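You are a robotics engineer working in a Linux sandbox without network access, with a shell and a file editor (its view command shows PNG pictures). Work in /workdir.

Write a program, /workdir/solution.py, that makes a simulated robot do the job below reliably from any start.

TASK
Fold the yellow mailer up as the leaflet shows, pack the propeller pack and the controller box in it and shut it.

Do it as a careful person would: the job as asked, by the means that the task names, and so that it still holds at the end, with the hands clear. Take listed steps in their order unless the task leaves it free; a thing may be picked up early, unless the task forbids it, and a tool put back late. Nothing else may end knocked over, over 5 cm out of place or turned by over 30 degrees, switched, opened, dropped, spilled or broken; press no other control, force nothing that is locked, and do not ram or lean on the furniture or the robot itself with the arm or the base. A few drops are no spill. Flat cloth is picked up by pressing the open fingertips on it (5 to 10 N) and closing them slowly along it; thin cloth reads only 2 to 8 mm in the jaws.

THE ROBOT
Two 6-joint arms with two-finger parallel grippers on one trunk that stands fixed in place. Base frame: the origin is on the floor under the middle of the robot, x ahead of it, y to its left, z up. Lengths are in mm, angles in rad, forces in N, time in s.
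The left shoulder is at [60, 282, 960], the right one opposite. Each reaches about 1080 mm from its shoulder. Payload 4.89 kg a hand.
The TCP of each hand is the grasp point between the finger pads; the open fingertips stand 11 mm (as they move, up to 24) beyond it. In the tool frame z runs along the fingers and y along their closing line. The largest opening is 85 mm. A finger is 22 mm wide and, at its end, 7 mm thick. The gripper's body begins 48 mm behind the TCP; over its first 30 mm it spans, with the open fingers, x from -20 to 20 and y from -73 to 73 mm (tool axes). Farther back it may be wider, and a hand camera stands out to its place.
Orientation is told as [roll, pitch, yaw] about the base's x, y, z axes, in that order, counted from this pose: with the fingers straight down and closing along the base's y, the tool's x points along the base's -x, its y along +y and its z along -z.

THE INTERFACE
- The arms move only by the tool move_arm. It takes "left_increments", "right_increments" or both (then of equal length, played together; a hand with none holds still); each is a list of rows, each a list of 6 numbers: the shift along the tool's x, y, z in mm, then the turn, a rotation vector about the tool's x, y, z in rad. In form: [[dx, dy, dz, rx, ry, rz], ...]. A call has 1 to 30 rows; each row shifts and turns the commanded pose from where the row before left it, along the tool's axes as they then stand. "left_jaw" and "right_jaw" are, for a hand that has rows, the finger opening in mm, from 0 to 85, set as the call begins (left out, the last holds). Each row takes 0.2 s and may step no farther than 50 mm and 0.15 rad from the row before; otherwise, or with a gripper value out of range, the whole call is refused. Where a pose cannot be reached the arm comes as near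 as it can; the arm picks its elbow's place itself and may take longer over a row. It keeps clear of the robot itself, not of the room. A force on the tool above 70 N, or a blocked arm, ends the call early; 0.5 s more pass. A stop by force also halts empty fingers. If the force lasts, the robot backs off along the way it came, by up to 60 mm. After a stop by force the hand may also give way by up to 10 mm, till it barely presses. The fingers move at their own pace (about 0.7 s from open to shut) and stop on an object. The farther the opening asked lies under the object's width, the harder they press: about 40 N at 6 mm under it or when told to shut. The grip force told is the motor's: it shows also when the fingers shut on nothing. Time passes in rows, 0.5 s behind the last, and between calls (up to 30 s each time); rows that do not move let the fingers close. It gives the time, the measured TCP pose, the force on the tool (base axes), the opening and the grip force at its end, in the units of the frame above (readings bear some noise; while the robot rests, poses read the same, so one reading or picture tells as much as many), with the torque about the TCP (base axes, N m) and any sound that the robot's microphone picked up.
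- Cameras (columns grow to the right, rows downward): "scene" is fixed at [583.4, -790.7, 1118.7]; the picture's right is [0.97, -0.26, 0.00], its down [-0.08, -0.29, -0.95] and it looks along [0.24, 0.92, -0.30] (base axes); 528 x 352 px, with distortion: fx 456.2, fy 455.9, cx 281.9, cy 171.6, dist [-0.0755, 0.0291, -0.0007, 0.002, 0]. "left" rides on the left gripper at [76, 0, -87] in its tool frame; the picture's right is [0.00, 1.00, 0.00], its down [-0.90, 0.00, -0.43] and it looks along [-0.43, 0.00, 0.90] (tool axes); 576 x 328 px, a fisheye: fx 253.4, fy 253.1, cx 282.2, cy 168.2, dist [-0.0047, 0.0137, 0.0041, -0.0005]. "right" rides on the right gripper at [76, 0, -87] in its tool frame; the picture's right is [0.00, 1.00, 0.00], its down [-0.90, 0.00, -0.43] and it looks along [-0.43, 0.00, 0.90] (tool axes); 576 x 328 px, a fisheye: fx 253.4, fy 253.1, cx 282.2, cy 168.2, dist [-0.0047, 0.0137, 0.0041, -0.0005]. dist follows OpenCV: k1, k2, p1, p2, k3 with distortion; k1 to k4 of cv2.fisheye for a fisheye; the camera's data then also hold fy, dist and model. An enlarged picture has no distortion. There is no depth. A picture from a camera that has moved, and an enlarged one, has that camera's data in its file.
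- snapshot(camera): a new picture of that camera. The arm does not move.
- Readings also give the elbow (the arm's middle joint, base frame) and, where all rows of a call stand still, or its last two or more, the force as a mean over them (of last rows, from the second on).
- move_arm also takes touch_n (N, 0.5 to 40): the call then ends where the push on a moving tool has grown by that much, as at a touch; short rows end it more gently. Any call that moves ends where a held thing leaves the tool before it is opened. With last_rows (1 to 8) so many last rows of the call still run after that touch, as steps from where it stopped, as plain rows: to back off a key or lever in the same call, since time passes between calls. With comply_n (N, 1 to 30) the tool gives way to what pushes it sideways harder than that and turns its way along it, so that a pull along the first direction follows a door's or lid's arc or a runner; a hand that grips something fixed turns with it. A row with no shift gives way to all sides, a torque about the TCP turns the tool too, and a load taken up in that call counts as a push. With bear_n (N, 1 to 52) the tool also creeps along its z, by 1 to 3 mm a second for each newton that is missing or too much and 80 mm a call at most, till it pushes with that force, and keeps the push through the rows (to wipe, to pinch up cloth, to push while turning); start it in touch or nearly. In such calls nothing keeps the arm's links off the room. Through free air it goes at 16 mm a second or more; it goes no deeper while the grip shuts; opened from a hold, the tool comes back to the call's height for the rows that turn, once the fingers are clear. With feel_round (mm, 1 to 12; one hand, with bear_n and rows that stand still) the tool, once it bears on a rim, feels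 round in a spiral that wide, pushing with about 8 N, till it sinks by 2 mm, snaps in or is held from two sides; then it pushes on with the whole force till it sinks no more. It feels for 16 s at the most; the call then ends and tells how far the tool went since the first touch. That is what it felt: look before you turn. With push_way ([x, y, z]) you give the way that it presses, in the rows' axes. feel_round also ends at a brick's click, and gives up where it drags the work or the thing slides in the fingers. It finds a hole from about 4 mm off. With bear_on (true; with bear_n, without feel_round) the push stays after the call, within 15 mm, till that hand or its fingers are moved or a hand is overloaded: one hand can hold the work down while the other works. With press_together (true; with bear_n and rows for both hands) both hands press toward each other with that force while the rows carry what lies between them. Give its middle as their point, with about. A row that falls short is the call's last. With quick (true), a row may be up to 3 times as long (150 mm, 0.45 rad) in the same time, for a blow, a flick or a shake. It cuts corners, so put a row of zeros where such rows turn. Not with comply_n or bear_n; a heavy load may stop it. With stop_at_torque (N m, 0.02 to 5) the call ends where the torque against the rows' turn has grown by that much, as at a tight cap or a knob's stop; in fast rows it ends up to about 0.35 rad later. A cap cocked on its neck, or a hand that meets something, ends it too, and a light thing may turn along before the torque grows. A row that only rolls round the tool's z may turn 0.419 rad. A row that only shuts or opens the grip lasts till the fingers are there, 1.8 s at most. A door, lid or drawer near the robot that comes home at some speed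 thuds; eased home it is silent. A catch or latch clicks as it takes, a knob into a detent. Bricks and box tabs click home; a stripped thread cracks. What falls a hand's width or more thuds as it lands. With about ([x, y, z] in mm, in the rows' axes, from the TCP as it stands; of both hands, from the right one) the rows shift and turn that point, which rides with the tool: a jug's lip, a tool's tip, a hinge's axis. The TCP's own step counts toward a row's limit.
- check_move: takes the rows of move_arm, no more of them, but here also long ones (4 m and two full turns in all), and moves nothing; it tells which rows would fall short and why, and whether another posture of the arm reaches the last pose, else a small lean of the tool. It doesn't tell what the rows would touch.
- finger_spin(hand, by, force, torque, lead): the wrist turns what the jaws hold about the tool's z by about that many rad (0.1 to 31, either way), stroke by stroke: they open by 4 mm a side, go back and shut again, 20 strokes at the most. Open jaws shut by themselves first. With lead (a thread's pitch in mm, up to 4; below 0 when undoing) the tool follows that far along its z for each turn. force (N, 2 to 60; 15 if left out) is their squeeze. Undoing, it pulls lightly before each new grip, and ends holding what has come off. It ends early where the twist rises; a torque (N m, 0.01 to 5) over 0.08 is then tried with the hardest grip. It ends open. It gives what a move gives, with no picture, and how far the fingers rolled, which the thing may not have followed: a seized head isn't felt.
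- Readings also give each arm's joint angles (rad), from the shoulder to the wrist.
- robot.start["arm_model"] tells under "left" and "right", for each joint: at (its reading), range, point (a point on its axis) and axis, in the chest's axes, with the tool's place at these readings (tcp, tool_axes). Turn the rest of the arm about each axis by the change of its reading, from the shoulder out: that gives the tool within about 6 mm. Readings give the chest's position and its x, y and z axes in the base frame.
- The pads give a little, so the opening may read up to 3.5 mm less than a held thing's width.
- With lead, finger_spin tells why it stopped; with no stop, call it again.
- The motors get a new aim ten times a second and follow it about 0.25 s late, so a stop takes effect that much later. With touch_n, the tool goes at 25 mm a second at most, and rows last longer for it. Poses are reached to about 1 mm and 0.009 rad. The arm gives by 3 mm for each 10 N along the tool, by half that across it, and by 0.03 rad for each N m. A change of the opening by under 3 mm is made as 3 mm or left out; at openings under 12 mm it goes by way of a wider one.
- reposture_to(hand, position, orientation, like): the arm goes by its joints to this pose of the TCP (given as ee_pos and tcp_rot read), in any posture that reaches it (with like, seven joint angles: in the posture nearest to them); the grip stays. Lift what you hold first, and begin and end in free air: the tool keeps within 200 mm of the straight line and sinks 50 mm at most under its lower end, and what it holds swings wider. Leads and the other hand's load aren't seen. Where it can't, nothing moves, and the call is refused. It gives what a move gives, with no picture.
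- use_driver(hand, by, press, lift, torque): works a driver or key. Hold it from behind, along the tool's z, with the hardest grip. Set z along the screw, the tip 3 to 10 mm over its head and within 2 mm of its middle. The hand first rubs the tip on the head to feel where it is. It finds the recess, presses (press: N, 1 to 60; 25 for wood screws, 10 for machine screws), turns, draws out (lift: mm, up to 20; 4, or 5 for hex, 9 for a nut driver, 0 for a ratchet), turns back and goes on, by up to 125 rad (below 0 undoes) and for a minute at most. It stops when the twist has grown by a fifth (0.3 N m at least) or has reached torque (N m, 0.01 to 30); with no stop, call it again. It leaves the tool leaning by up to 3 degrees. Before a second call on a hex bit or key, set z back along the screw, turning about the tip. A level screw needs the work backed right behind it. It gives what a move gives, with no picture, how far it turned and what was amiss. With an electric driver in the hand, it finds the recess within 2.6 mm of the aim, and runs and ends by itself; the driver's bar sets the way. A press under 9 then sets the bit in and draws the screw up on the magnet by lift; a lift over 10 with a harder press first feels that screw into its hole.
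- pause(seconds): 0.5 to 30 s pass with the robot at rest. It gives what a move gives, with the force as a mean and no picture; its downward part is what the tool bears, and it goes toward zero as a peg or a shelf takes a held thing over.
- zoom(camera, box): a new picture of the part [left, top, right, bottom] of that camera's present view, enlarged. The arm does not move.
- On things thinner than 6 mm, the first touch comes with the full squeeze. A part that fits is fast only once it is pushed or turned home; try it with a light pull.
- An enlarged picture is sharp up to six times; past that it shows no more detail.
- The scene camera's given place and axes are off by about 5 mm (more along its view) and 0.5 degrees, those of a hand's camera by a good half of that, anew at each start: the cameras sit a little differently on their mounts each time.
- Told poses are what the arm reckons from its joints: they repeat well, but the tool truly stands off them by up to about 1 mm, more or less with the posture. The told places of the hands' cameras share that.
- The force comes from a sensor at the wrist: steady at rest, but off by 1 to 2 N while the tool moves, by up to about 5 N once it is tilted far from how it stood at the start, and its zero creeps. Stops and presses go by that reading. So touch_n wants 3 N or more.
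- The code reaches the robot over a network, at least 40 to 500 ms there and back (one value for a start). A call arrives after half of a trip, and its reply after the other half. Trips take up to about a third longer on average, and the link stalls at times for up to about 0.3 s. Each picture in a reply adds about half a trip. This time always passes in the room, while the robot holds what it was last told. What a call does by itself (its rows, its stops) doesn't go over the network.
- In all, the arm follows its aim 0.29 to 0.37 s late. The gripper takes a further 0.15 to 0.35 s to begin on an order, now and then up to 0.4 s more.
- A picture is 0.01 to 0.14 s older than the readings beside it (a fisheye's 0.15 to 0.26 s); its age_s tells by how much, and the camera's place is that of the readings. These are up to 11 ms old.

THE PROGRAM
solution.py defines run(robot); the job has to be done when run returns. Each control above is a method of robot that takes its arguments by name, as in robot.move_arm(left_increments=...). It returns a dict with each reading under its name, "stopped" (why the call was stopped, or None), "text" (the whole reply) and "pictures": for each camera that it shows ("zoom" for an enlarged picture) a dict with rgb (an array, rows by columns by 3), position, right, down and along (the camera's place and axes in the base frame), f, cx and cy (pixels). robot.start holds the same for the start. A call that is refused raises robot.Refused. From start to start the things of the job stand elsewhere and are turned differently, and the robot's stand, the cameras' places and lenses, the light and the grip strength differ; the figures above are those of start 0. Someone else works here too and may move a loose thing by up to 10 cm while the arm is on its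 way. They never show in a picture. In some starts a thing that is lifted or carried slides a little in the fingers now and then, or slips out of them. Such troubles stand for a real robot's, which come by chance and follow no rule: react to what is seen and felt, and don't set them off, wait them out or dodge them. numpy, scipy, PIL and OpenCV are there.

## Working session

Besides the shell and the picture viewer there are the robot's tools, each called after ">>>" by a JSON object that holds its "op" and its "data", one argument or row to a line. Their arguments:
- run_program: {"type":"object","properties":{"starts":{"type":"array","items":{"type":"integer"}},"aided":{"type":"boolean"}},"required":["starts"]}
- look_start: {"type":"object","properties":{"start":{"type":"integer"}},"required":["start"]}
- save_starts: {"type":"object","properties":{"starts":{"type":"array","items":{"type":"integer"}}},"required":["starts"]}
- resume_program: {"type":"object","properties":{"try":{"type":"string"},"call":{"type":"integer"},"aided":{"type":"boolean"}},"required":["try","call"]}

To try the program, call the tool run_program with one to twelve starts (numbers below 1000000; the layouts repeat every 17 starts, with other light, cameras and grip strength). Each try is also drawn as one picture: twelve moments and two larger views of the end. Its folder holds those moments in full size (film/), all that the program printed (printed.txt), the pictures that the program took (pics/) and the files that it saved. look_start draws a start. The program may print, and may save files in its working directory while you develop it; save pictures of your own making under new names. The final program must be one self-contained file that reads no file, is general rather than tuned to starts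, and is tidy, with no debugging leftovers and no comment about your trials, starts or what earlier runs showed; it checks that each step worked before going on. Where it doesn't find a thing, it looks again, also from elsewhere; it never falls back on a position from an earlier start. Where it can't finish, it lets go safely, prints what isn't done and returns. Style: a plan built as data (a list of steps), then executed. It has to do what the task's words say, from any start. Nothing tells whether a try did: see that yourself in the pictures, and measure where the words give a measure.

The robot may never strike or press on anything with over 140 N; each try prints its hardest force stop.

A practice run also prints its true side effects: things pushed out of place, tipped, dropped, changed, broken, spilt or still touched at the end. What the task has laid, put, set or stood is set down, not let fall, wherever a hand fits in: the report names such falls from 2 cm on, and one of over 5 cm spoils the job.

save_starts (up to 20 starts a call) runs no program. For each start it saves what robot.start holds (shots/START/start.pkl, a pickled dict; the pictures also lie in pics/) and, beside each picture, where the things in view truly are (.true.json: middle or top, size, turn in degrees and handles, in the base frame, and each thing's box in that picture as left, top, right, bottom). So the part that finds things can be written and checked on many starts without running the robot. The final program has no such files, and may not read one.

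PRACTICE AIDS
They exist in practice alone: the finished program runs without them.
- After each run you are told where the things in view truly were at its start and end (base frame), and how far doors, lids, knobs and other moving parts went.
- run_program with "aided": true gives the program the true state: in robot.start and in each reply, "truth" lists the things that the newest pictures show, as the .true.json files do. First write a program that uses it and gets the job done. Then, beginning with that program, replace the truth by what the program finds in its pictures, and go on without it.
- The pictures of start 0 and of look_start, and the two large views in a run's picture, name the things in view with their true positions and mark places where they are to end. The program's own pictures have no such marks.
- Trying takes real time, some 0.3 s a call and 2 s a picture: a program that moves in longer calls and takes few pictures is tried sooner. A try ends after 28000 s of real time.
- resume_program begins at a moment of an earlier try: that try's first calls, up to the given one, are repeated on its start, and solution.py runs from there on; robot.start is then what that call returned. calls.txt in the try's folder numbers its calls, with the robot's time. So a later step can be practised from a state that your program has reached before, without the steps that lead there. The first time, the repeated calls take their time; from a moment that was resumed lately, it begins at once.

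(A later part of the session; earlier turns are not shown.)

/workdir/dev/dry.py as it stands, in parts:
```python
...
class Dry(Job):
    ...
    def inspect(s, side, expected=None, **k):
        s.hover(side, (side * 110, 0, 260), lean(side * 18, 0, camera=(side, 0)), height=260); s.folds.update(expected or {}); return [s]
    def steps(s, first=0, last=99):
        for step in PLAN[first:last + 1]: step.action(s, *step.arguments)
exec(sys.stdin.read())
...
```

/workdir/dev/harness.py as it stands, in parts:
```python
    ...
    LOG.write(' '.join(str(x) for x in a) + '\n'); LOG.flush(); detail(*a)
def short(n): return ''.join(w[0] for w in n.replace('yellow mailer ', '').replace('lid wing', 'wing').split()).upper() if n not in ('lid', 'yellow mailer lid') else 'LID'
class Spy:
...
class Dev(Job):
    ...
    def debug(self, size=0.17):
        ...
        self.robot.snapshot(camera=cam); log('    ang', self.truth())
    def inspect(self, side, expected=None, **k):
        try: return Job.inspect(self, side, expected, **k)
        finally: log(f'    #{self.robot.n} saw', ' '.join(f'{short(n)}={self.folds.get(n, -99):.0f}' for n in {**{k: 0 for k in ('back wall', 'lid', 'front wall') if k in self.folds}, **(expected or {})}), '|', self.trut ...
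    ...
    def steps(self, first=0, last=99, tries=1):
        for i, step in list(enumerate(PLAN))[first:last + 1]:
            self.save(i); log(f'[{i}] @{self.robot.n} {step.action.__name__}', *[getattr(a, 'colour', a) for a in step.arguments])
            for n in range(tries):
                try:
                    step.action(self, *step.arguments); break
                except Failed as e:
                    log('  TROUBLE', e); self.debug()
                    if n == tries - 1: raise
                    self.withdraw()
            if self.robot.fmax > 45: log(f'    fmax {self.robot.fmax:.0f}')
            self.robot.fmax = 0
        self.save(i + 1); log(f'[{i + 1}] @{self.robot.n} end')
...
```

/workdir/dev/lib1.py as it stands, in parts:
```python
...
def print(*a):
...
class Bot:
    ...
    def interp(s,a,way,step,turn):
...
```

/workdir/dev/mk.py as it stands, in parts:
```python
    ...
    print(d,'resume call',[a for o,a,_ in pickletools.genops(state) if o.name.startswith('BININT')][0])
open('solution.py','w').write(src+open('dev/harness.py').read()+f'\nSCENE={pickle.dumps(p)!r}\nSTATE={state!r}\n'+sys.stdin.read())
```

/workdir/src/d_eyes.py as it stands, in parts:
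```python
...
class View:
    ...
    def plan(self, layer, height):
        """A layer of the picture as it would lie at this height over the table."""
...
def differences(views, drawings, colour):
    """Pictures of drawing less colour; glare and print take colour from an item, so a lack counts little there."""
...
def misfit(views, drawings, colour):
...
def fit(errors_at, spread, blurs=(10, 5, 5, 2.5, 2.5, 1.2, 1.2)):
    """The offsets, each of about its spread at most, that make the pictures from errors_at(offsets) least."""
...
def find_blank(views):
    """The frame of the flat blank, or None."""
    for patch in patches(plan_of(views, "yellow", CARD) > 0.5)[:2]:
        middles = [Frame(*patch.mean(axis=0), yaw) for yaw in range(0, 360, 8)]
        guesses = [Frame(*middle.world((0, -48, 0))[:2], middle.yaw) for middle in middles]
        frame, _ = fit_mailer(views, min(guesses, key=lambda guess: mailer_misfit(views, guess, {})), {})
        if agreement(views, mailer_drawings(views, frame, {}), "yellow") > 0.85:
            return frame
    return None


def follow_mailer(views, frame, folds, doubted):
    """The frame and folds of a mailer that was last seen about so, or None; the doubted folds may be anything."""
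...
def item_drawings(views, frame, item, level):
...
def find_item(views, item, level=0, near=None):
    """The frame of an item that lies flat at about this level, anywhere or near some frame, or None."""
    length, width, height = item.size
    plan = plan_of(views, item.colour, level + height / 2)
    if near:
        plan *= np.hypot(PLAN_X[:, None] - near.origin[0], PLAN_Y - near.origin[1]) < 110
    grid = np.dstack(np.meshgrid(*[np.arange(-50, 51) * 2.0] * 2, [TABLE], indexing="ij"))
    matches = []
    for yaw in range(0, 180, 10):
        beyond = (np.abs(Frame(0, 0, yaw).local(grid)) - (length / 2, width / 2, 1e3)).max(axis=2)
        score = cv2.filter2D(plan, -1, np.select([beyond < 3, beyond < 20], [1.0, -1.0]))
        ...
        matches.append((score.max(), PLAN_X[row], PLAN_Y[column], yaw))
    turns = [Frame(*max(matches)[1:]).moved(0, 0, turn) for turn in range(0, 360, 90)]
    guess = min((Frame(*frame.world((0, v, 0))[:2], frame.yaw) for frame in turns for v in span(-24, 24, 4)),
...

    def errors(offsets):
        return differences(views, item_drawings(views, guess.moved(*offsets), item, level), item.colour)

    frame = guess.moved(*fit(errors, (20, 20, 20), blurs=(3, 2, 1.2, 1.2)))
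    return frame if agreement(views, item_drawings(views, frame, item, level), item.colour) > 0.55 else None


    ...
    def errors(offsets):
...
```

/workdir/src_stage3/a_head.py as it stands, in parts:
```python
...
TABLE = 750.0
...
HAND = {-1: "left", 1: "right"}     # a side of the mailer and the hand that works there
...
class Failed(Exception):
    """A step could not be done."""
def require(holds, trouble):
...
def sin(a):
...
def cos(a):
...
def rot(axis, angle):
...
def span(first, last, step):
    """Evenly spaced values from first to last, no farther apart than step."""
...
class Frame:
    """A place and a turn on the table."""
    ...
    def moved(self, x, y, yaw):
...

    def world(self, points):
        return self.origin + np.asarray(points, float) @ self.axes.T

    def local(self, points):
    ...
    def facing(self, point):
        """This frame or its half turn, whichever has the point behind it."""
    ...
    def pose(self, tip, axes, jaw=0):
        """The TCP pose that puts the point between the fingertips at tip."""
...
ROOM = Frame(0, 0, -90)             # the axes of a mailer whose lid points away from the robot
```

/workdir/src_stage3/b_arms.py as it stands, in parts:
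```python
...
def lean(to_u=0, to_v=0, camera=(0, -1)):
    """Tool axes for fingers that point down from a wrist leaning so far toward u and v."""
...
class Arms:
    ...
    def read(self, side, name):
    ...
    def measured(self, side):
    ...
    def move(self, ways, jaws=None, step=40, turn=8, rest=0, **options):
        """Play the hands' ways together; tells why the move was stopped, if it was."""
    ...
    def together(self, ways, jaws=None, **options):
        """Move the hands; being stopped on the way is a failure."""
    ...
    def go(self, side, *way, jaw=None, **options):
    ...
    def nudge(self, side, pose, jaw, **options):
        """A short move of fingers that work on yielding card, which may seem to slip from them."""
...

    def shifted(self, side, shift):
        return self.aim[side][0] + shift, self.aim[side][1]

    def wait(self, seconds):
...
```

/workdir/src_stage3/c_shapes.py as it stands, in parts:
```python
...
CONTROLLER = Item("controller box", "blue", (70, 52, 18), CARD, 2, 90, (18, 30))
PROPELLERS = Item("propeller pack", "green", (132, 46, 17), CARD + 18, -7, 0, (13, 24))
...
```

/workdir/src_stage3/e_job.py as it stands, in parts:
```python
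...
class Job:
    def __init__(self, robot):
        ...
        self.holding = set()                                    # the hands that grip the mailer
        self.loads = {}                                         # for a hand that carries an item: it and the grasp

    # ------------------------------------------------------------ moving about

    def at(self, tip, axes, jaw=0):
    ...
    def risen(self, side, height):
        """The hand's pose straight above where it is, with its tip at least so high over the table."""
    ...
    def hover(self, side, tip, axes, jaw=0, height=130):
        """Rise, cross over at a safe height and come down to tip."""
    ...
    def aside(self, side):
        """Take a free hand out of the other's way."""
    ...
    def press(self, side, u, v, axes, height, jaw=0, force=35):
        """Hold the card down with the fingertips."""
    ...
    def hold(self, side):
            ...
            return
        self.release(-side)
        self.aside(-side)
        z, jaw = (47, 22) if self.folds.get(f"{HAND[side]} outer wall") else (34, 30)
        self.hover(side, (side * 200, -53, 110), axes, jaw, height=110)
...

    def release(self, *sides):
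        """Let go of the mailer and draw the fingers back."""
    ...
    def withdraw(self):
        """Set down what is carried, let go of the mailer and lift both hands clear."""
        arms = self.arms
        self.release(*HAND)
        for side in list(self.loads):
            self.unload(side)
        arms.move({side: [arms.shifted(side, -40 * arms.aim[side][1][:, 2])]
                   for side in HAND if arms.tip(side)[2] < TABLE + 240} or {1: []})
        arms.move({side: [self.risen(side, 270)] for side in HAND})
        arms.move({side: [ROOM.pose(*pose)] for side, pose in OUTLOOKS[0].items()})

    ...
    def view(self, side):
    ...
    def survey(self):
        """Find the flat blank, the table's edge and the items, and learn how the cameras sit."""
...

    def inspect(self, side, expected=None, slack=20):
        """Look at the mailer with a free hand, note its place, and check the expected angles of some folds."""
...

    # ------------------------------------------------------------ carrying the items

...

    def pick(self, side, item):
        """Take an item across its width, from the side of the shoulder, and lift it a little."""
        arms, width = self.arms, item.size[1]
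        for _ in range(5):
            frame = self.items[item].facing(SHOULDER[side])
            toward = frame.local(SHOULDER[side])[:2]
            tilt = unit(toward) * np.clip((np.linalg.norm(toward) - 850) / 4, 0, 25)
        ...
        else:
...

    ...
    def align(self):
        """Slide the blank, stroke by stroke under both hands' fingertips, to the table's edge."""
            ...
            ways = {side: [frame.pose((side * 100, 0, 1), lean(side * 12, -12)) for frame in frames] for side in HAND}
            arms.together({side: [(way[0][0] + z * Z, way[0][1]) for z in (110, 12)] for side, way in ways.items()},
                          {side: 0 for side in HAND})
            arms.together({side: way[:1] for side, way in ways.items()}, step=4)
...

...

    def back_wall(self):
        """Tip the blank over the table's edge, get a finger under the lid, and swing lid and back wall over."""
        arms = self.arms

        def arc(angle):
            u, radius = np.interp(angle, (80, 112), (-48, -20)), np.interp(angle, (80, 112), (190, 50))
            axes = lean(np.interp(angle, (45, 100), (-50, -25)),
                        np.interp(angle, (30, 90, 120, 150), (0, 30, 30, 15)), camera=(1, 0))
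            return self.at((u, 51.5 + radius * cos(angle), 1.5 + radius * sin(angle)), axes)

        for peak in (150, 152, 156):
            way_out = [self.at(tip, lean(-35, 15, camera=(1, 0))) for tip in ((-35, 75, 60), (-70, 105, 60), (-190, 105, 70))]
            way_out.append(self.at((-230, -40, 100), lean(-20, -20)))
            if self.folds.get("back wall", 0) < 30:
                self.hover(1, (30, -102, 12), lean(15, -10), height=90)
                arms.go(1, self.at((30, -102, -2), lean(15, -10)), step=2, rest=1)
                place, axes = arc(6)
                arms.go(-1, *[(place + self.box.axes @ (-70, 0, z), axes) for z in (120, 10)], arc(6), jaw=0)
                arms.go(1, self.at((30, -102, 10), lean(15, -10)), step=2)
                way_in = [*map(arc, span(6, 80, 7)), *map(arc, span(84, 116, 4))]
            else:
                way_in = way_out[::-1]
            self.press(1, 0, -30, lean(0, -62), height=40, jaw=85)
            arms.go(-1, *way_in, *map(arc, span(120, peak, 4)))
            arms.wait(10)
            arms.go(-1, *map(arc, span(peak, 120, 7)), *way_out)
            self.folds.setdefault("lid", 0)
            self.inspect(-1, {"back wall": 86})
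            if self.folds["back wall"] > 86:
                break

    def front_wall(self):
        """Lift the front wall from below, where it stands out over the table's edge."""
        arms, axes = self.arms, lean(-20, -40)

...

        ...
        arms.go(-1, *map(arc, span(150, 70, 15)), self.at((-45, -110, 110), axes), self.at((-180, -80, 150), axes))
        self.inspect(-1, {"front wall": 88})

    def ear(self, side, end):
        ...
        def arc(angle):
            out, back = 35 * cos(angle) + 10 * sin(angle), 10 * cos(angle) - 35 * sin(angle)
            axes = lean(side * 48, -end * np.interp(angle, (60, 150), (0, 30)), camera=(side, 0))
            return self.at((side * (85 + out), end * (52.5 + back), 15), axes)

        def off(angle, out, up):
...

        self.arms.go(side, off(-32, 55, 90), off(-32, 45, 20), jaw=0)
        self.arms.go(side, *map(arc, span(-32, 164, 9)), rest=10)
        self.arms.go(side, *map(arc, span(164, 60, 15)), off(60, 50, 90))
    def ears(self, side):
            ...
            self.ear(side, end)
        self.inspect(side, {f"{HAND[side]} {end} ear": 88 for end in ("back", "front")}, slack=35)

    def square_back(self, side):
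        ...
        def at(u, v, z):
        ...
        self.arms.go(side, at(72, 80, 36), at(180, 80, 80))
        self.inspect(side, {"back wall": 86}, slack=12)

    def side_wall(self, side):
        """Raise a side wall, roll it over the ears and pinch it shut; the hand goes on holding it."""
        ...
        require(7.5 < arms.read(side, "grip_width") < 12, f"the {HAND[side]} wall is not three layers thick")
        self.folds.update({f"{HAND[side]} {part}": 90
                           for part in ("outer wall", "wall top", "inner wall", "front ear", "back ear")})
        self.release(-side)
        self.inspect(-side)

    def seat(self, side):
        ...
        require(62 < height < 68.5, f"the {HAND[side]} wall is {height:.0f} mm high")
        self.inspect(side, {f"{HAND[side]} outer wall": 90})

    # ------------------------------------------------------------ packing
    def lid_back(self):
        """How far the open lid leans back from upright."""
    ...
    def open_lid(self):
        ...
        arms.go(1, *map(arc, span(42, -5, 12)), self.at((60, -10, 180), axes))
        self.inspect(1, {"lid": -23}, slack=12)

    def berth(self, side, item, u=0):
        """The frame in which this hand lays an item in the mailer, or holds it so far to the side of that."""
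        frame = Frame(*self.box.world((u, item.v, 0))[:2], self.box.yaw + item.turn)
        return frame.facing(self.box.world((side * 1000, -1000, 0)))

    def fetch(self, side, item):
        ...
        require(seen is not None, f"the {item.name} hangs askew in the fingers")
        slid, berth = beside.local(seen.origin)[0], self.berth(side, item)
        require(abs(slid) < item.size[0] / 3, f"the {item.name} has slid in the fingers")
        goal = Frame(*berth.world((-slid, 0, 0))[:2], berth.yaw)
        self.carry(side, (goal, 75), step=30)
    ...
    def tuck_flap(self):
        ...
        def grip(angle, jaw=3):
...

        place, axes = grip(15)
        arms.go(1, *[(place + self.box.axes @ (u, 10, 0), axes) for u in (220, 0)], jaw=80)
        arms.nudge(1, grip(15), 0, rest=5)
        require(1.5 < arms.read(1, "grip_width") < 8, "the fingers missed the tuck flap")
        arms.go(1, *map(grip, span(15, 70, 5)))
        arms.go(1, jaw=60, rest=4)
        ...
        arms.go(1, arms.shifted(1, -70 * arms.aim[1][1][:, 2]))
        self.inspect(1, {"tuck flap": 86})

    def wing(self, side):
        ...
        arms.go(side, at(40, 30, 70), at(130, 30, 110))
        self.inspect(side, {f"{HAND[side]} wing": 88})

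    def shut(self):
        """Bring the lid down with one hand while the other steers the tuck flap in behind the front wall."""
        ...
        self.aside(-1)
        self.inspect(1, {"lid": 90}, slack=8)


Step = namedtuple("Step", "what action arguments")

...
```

```bash
cd /workdir && python3 - <<'E'
s=open('src/d_eyes.py').read()
a=s.index("    turns = [Frame(*max(matches)"); b=s.index("    def errors(offsets):\n        return differences(views, item_drawings")
s=s[:a]+'''    guesses = [Frame(*max(matches)[1:]).moved(0, 0, turn) for turn in range(0, 360, 90)]
    for way in (Y, X):
        guesses = [min((guess.slid(way * far) for guess in guesses for far in span(-24, 24, 4)),
                       key=lambda frame: misfit(views, item_drawings(views, frame, item, level), item.colour))]

'''+s[b:]
s=s.replace("item_drawings(views, guess.moved(*offsets), item, level)","item_drawings(views, guesses[0].moved(*offsets), item, level)").replace("frame = guess.moved(*fit(errors, (20, 20, 20), blurs=(3, 2, 1.2, 1.2)))","frame = guesses[0].moved(*fit(errors, (20, 20, 20), blurs=(4, 3, 2, 1.2, 1.2)))")
s=s.replace("item.colour) > 0.55 else None","item.colour) > 0.5 else None")
s=s.replace('''        middles = [Frame(*patch.mean(axis=0), yaw) for yaw in range(0, 360, 8)]
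        guesses = [Frame(*middle.world((0, -48, 0))[:2], middle.yaw) for middle in middles]
''','''        guesses = [Frame(*patch.mean(axis=0), yaw).slid(-48 * Y) for yaw in range(0, 360, 8)]
''')
open('src/d_eyes.py','w').write(s)
s=open('src/a_head.py').read()
s=s.replace('''    def world(self''','''    def slid(self, shift, turn=0):
        """This frame shifted along its own axes, and turned."""
        return Frame(*self.world(shift)[:2], self.yaw + turn)

    def world(self''',1)
open('src/a_head.py','w').write(s)

s=open('src/b_arms.py').read()
s=s.replace('''    def shifted(self''','''    def unwound(self, side):
        """A way that rolls the hand in place, back to the middle of its wrist's range."""
        (place, axes), roll = self.aim[side], np.degrees(self.read(side, "joint angles")[-1])
        return [(place, axes @ rot(Z, -side * roll * part)) for part in (0.5, 1)]

    def shifted(self''')
open('src/b_arms.py','w').write(s)

s=open('src/e_job.py').read()
s=s.replace('''        frame = Frame(*self.box.world((u, item.v, 0))[:2], self.box.yaw + item.turn)
        return frame.facing(self.box.world((side * 1000, -1000, 0)))
''','''        return self.box.slid((u, item.v, 0), item.turn).facing(self.box.world((side * 1000, -1000, 0)))
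''')
s=s.replace('''        slid, berth = beside.local(seen.origin)[0], self.berth(side, item)
''','''        slid = beside.local(seen.origin)[0]
''').replace("goal = Frame(*berth.world((-slid, 0, 0))[:2], berth.yaw)","goal = self.berth(side, item).slid(-slid * X)")
s=s.replace('''        arms, width = self.arms, item.size[1]
        for _ in range(5):
''','''        arms, width = self.arms, item.size[1]
        arms.go(side, *arms.unwound(side))
        for _ in range(5):
''')
s=s.replace('''        arms.move({side: [self.risen(side, 270)] for side in HAND})
        arms.move({side: [ROOM.pose(*pose)] for side''','''        arms.move({side: [self.risen(side, 270)] for side in HAND})
        arms.move({side: [*arms.unwound(side), ROOM.pose(*pose)] for side''')
s=s.replace('''        self.release(*HAND)
        self.aside(-1)
        start = self.lid_back()''','''        self.release(*HAND)
        self.aside(-1)
        self.aside(1)
        start = self.lid_back()''')
# ears
s=s.replace('''            out, back = 35 * cos(angle) + 10 * sin(angle), 10 * cos(angle) - 35 * sin(angle)
''','''            radius = np.interp(angle, (-70, -40), (48, 35))
            out, back = radius * cos(angle) + 10 * sin(angle), 10 * cos(angle) - radius * sin(angle)
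''').replace("off(-32, 55, 90), off(-32, 45, 20), jaw=0","off(-70, 80, 90), off(-70, 70, 20), jaw=0").replace("span(-32, 164, 9)","span(-70, 164, 9)")
# back wall
a=s.index('    def back_wall(self):'); b=s.index('    def front_wall(self):')
s=s[:a]+'''    def back_wall(self):
        """Tip the blank over the table's edge, get a finger under the lid, and swing lid and back wall over."""
        arms, tipper = self.arms, lean(15, -10)

        def arc(angle):
            u, radius = np.interp(angle, (10, 80, 112), (-54, -48, -20)), np.interp(angle, (80, 112), (190, 50))
            axes = lean(np.interp(angle, (10, 45, 100), (-56, -50, -25)),
                        np.interp(angle, (30, 90, 120, 150), (0, 30, 30, 15)), camera=(1, 0))
            return self.at((u, 51.5 + radius * cos(angle), 1.5 + radius * sin(angle)), axes)

        for dip, peak in ((6, 149), (8, 151), (9, 154)):
            if self.folds.get("back wall", 0) < 45:
                self.folds = {}
                self.align()
                self.hover(1, (30, -102, 12), tipper, height=90)
                arms.go(1, self.at((30, -102, -dip), tipper), step=2, rest=1)
                place, axes = arc(4)
                arms.go(-1, *[(place + self.box.axes @ (-70, 0, z), axes) for z in (120, 2)], arc(4), jaw=0)
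                arms.go(1, self.at((30, -102, 10), tipper), step=2)
            way = [self.at(tip, lean(-35, 15, camera=(1, 0))) for tip in ((-35, 75, 60), (-70, 105, 60), (-190, 105, 70))]
            way.append(self.at((-230, -40, 100), lean(-20, -20)))
            way_in = way[::-1] if self.folds else [*map(arc, span(4, 80, 7)), *map(arc, span(84, 116, 4))]
            self.press(1, 0, -30, lean(0, -62), height=40, jaw=85)
            arms.go(-1, *way_in, *map(arc, span(120, peak, 4)))
            arms.wait(10)
            arms.go(-1, *map(arc, span(peak, 120, 7)), *way)
            self.folds.setdefault("lid", 0)
            self.inspect(-1, {"back wall": 86}, slack=100)
            if self.folds["back wall"] > 84.5:
                return
        require(self.folds["back wall"] > 80, "the back wall does not stay up")

'''+s[b:]
open('src/e_job.py','w').write(s)
E
python3 /tmp/t.py; python3 dev/dry.py <<'E' | grep -v inspect
def script(j):
    j.steps(8,11); j.aside(-1); j.aside(1)
    print([round(j.arms.read(s,'joint angles')[-1],2) for s in HAND])
    for s in HAND: j.arms.go(s,*j.arms.unwound(s))
    print([round(j.arms.read(s,'joint angles')[-1],2) for s in HAND]); j.steps(12); j.withdraw()
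E
```

```text
[-1.1 -0.9  0. ] 0.5546121992566668 [np.float32(0.73500925)]
1 [ 3.1 -1.2 -0.5] 0.77 absent 0.0 [ 1.3  2.4 -1. ] 0.78 absent 0.0
10 [-0.2 -5.5  0.3] 0.75 absent 0.0 [-3.8 -1.7 -0.1] 0.85 absent 0.0
12 [-1.7 -1.8 -0.1] 0.76 absent 0.02 [-0.9 -0.   0.2] 0.73 absent 0.02
13 [ 1.5 -2.1  0.7] 0.79 absent 0.02 [ 0.7 -4.7  0.4] 0.78 absent 0.03
14 [-2.2 -1.2  3. ] 0.69 absent 0.02 [-1.8  0.9  0.2] 0.7 absent 0.0
3 [ 0.9 -2.6  0.1] 0.74 absent 0.0 [ 0.2 -1.8  0.7] 0.8 absent 0.0
6 [-1.1  0.8 -0.1] 0.82 absent 0.07 [-2.6  0.  -1. ] 0.76 absent 0.03
7 [3.3 0.2 0.7] 0.72 absent 0.02 [ 1.9 -0.2  0.5] 0.76 absent 0.03
8 [ 0.4 -0.6  0.3] 0.78 absent 0.0 [-1.3 -1.8  0.4] 0.71 absent 0.0
9 [-1.1 -3.8 -5.5] 0.62 absent 0.01 [-5.2  0.5  0.5] 0.66 absent 0.01
edge 600 y 40
[np.float64(-1.75), np.float64(-1.6)]
[np.float64(0.0), np.float64(-0.0)]
 rows 1934
edge 650 y 40
left ['together:174', 'back_wall:755', 'steps:45'] err 0 elbow 0.43 sinw2 0.56 w3 1.51
left ['together:174', 'back_wall:761', 'steps:45'] err 0 elbow 0.43 sinw2 0.56 w3 1.74
[np.float64(-1.73), np.float64(-1.6)]
[np.float64(0.0), np.float64(-0.0)]
 rows 1936
```

```bash
cd /workdir && grep -h -A4 "side_wall\|seat" runs/044_start[013]/log.txt | grep -c "side_wall.*click"; grep -h "seat.*click" runs/044_start*/log.txt; grep -h "saw" runs/044_start[13]/log.txt | grep "LID=[89]\|TF=\|W=8" | cut -d'|' -f1 | tail -12 | tr '\n' ';'; python3 - <<'E'
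import re
s=open('src/e_job.py').read()
def rep(a,b):
    global s
    assert s.count(a)==1,(s.count(a),a); s=s.replace(a,b)
rep('''        self.loads = {}                                         # for a hand that carries an item: it and the grasp
''','''        self.loads = {}                                         # for a hand that carries an item: it and the grasp
        self.attempt = 0                                        # how often the present step has failed
''')
rep('''if self.folds.get(f"{HAND[side]} outer wall") else''','''if self.folds.get(f"{HAND[side]} outer wall", 0) > 45 else''')
rep('''        arms.move({side: [arms.shifted(side, -40 * arms.aim[side][1][:, 2])]
                   for side in HAND if arms.tip(side)[2] < TABLE + 240} or {1: []})
''','''        arms.move({side: [(arms.measured(side)[0] + 2 * Z, arms.aim[side][1])] for side in HAND}, rest=1)
        arms.move({side: [arms.shifted(side, -40 * arms.aim[side][1][:, 2])] for side in HAND})
''')
a=s.index("    def inspect(self"); b=s.index("    # ------------------------------------------------------------ carrying")
s=s[:a]+'''    def inspect(self, side, wanted=()):
        """Look at the mailer with a free hand and note its place and folds, above all those wanted in some range."""
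        expected = {name: np.mean(wanted[name]) for name in wanted}
        for shift in (0, 40):
            views = []
            for v, axes in ((0, lean(side * 18, 0, camera=(side, 0))), (-50, lean(side * 15, -10))):
                tip = side * (120 + shift), v - shift, 270 + shift
                self.arms.go(side, self.risen(side, 260), self.at(tip, axes), jaw=0, rest=3)
                views.append(self.view(side))
            found = follow_mailer(views, self.box, {**self.folds, **expected}, list(expected))
            if found:
                self.box, self.folds = found
                return views
        raise Failed("the mailer does not look as it should")

    def amiss(self, wanted):
        """Which folds, as last seen, are outside their wanted ranges."""
        return ", ".join(f"the {name} stands at {self.folds[name]:.0f} degrees"
                         for name, (low, high) in wanted.items() if not low <= self.folds[name] <= high)

'''+s[b:]
rep('''arms.together({side: [(way[0][0] + z * Z, way[0][1]) for z in (110, 12)] for side, way in ways.items()},
                          {side: 0 for side in HAND})''','''arms.together({side: [self.risen(side, 110), *[(way[0][0] + z * Z, way[0][1]) for z in (110, 12)]]
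                           for side, way in ways.items()}, {side: 0 for side in HAND})''')
a=s.index("        for dip, peak in"); b=s.index("    def front_wall(self)")
s=s[:a]+'''        flat, peak = self.folds.get("back wall", 0) < 45, 150 + 2 * self.attempt
        if flat:
            self.align()
            self.hover(1, (30, -102, 12), tipper, height=90)
            arms.go(1, self.at((30, -102, -6 - self.attempt), tipper), step=2, rest=1)
            place, axes = arc(4)
            arms.go(-1, *[(place + self.box.axes @ (-70, 0, z), axes) for z in (120, 2)], arc(4), jaw=0)
            arms.go(1, self.at((30, -102, 10), tipper), step=2)
        way_out = [self.at(tip, lean(-35, 15, camera=(1, 0))) for tip in ((-35, 75, 60), (-70, 105, 60), (-190, 105, 70))]
        way_out.append(self.at((-230, -40, 100), lean(-20, -20)))
        way_in = [*map(arc, span(4, 80, 7)), *map(arc, span(84, 116, 4))] if flat else way_out[::-1]
        self.press(1, 0, -30, lean(0, -62), height=40, jaw=85)
        arms.go(-1, *way_in, *map(arc, span(120, peak, 4)))
        arms.wait(10)
        arms.go(-1, *map(arc, span(peak, 120, 7)), *way_out)

'''+s[b:]
for l in ['''        self.inspect(-1, {"front wall": 88})\n''','''        self.inspect(side, {f"{HAND[side]} {end} ear": 88 for end in ("back", "front")}, slack=35)\n''','''        self.inspect(side, {"back wall": 86}, slack=12)\n''','''        self.inspect(side, {f"{HAND[side]} outer wall": 90})\n''','''        self.inspect(1, {"lid": -23}, slack=12)\n''','''        self.inspect(1, {"tuck flap": 86})\n''','''        self.inspect(side, {f"{HAND[side]} wing": 88})\n''','''        self.inspect(1, {"lid": 90}, slack=8)\n''']: rep(l,'')
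rep('''        self.folds.update({f"{HAND[side]} {part}": 90
                           for part in ("outer wall", "wall top", "inner wall", "front ear", "back ear")})
        self.release(-side)
        self.inspect(-side)
''','''        self.release(-side)
''')
rep('''        place, axes = grip(15)
''','''        first = np.clip(self.folds.get("tuck flap", 0) - back, 15, 70)
        place, axes = grip(first)
''')
rep("arms.nudge(1, grip(15), 0, rest=5)","arms.nudge(1, grip(first), 0, rest=5)")
rep("span(15, 70, 5)","span(first, 70, 5)")
a=s.index("Step = namedtuple")
s=s[:a]+'''# ---------------------------------------------------------------- the plan

# After a step's action, the hand named as its eye looks whether these folds lie in their ranges.
Step = namedtuple("Step", "what action arguments eye folds", defaults=((), None, {}))
LEFT, RIGHT = -1, 1


def ears_in(side):
    return {f"{HAND[side]} {end} ear": (65, 112) for end in ("back", "front")}


def wall_rolled(side):
    return {f"{HAND[side]} outer wall": (80, 100), f"{HAND[side]} wall top": (40, 140), f"{HAND[side]} inner wall": (40, 140)}


MAKING_READY = [
    Step("find the blank and the items", Job.survey),
    Step("move the controller box out of the way", Job.park, (CONTROLLER,)),
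    Step("move the propeller pack out of the way", Job.park, (PROPELLERS,)),
    Step("slide the blank to the table's edge", Job.align),
]
PLAN = 2 * MAKING_READY + [         # the second round sees to whatever has been shifted in the first
    Step("raise the back wall", Job.back_wall, (), LEFT, {"back wall": (84.5, 97), "lid": (-25, 25)}),
    Step("raise the front wall", Job.front_wall, (), LEFT, {"front wall": (78, 100)}),
    Step("fold in the left ears", Job.ears, (LEFT,), LEFT, ears_in(LEFT)),
    Step("fold in the right ears", Job.ears, (RIGHT,), RIGHT, ears_in(RIGHT)),
    Step("square the back wall", Job.square_back, (RIGHT,), RIGHT, {"back wall": (83, 99)}),
    Step("roll the right wall over its ears", Job.side_wall, (RIGHT,), LEFT, wall_rolled(RIGHT)),
    Step("roll the left wall over its ears", Job.side_wall, (LEFT,), RIGHT, wall_rolled(LEFT)),
    Step("open the lid wide", Job.open_lid, (), RIGHT, {"lid": (-32, -11)}),
    Step("press the left wall home", Job.seat, (LEFT,), LEFT),
    Step("press the right wall home", Job.seat, (RIGHT,)),
    Step("pack the controller box", Job.pack, (CONTROLLER,)),
    Step("pack the propeller pack", Job.pack, (PROPELLERS,)),
    Step("fold the tuck flap", Job.tuck_flap, (), RIGHT, {"tuck flap": (65, 110)}),
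    Step("fold the right wing", Job.wing, (RIGHT,), RIGHT, {"right wing": (70, 106)}),
    Step("fold the left wing", Job.wing, (LEFT,), LEFT, {"left wing": (70, 106)}),
    Step("shut the lid", Job.shut, (), RIGHT, {"lid": (83, 99)}),
]
ATTEMPTS = 4


def attempt(job, step):
    """Do a step and check it; if it has failed before, first see afresh how things stand."""
    if job.attempt and not (job.folds or step.folds):
        job.survey()
    elif job.attempt:
        job.inspect(step.eye or RIGHT, step.folds)
        if step.folds and not job.amiss(step.folds):
            return
    step.action(job, *step.arguments)
    if step.eye:
        job.inspect(step.eye, step.folds)
        require(not job.amiss(step.folds), job.amiss(step.folds))


def execute(job, plan):
    """Work through a plan, with a few attempts at each step; gives the steps that are not done."""
    for number, step in enumerate(plan):
        for job.attempt in range(ATTEMPTS):
            try:
                attempt(job, step)
                break
            except (Failed, job.robot.Refused) as trouble:
                print(f"Trouble with '{step.what}': {trouble}")
                job.withdraw()
        else:
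            return plan[number:]
    job.withdraw()
    return []


def run(robot):
    left = execute(Job(robot), PLAN)
    print("Not done: " + "; ".join(step.what for step in left) if left else "The mailer is packed and shut.")
'''
open('src/e_job.py','w').write(s)
s=open('dev/harness.py').read()
rep("def inspect(self, side, expected=None, **k):\n        try: return Job.inspect(self, side, expected, **k)","def inspect(self, side, expected={}):\n        try: return Job.inspect(self, side, expected)")
rep("                    step.action(self, *step.arguments); break","                    self.attempt = n; attempt(self, step); break")
rep("''.join(w[0] for w in n.replace('yellow mailer ', '').replace('lid wing', 'wing').split()).upper()","''.join(w[0] for w in n.replace('yellow mailer ', '').replace('lid wing', 'wing').split()).upper()")
open('dev/harness.py','w').write(s)
s=open('dev/dry.py').read()
rep("s.folds.update(expected or {})","s.folds.update({k: np.mean(v) for k, v in (expected or {}).items()})")
rep("step.action(s, *step.arguments)","attempt(s, step)")
open('dev/dry.py','w').write(s)
E
python3 dev/dry.py <<'E' | grep -v inspect
def script(j): j.steps(8); j.withdraw()
E
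python3 dev/mk.py <<'E'
def script(j):
    j.steps(0,23,3); j.withdraw(); j.debug()
E
```

```text
6
    #159 saw BW=89 LID=0 FW=91 ;    #188 saw BW=90 LID=-0 FW=92 ;    #196 saw BW=90 LID=-18 FW=92 ;    #215 saw BW=91 LID=-17 FW=91 ROW=90 ;    #219 saw BW=90 LID=-18 FW=92 ;    #245 saw BW=91 LID=-18 FW=91 ;    #249 saw BW=91 LID=-18 FW=91 ;    #261 saw BW=91 LID=-18 FW=91 ;    #294 saw BW=91 LID=-16 FW=92 TF=89 ;    #305 saw BW=94 LID=-22 FW=92 RW=88 ;    #325 saw BW=94 LID=-23 FW=92 LW=90 ;    #344 saw BW=94 LID=90 FW=92 ;edge 600 y 40
 rows 1869
edge 650 y 40
left ['together:174', 'back_wall:757', 'attempt:1069'] err 0 elbow 0.43 sinw2 0.56 w3 1.51
left ['together:174', 'back_wall:763', 'attempt:1069'] err 0 elbow 0.43 sinw2 0.56 w3 1.74
 rows 1871
```

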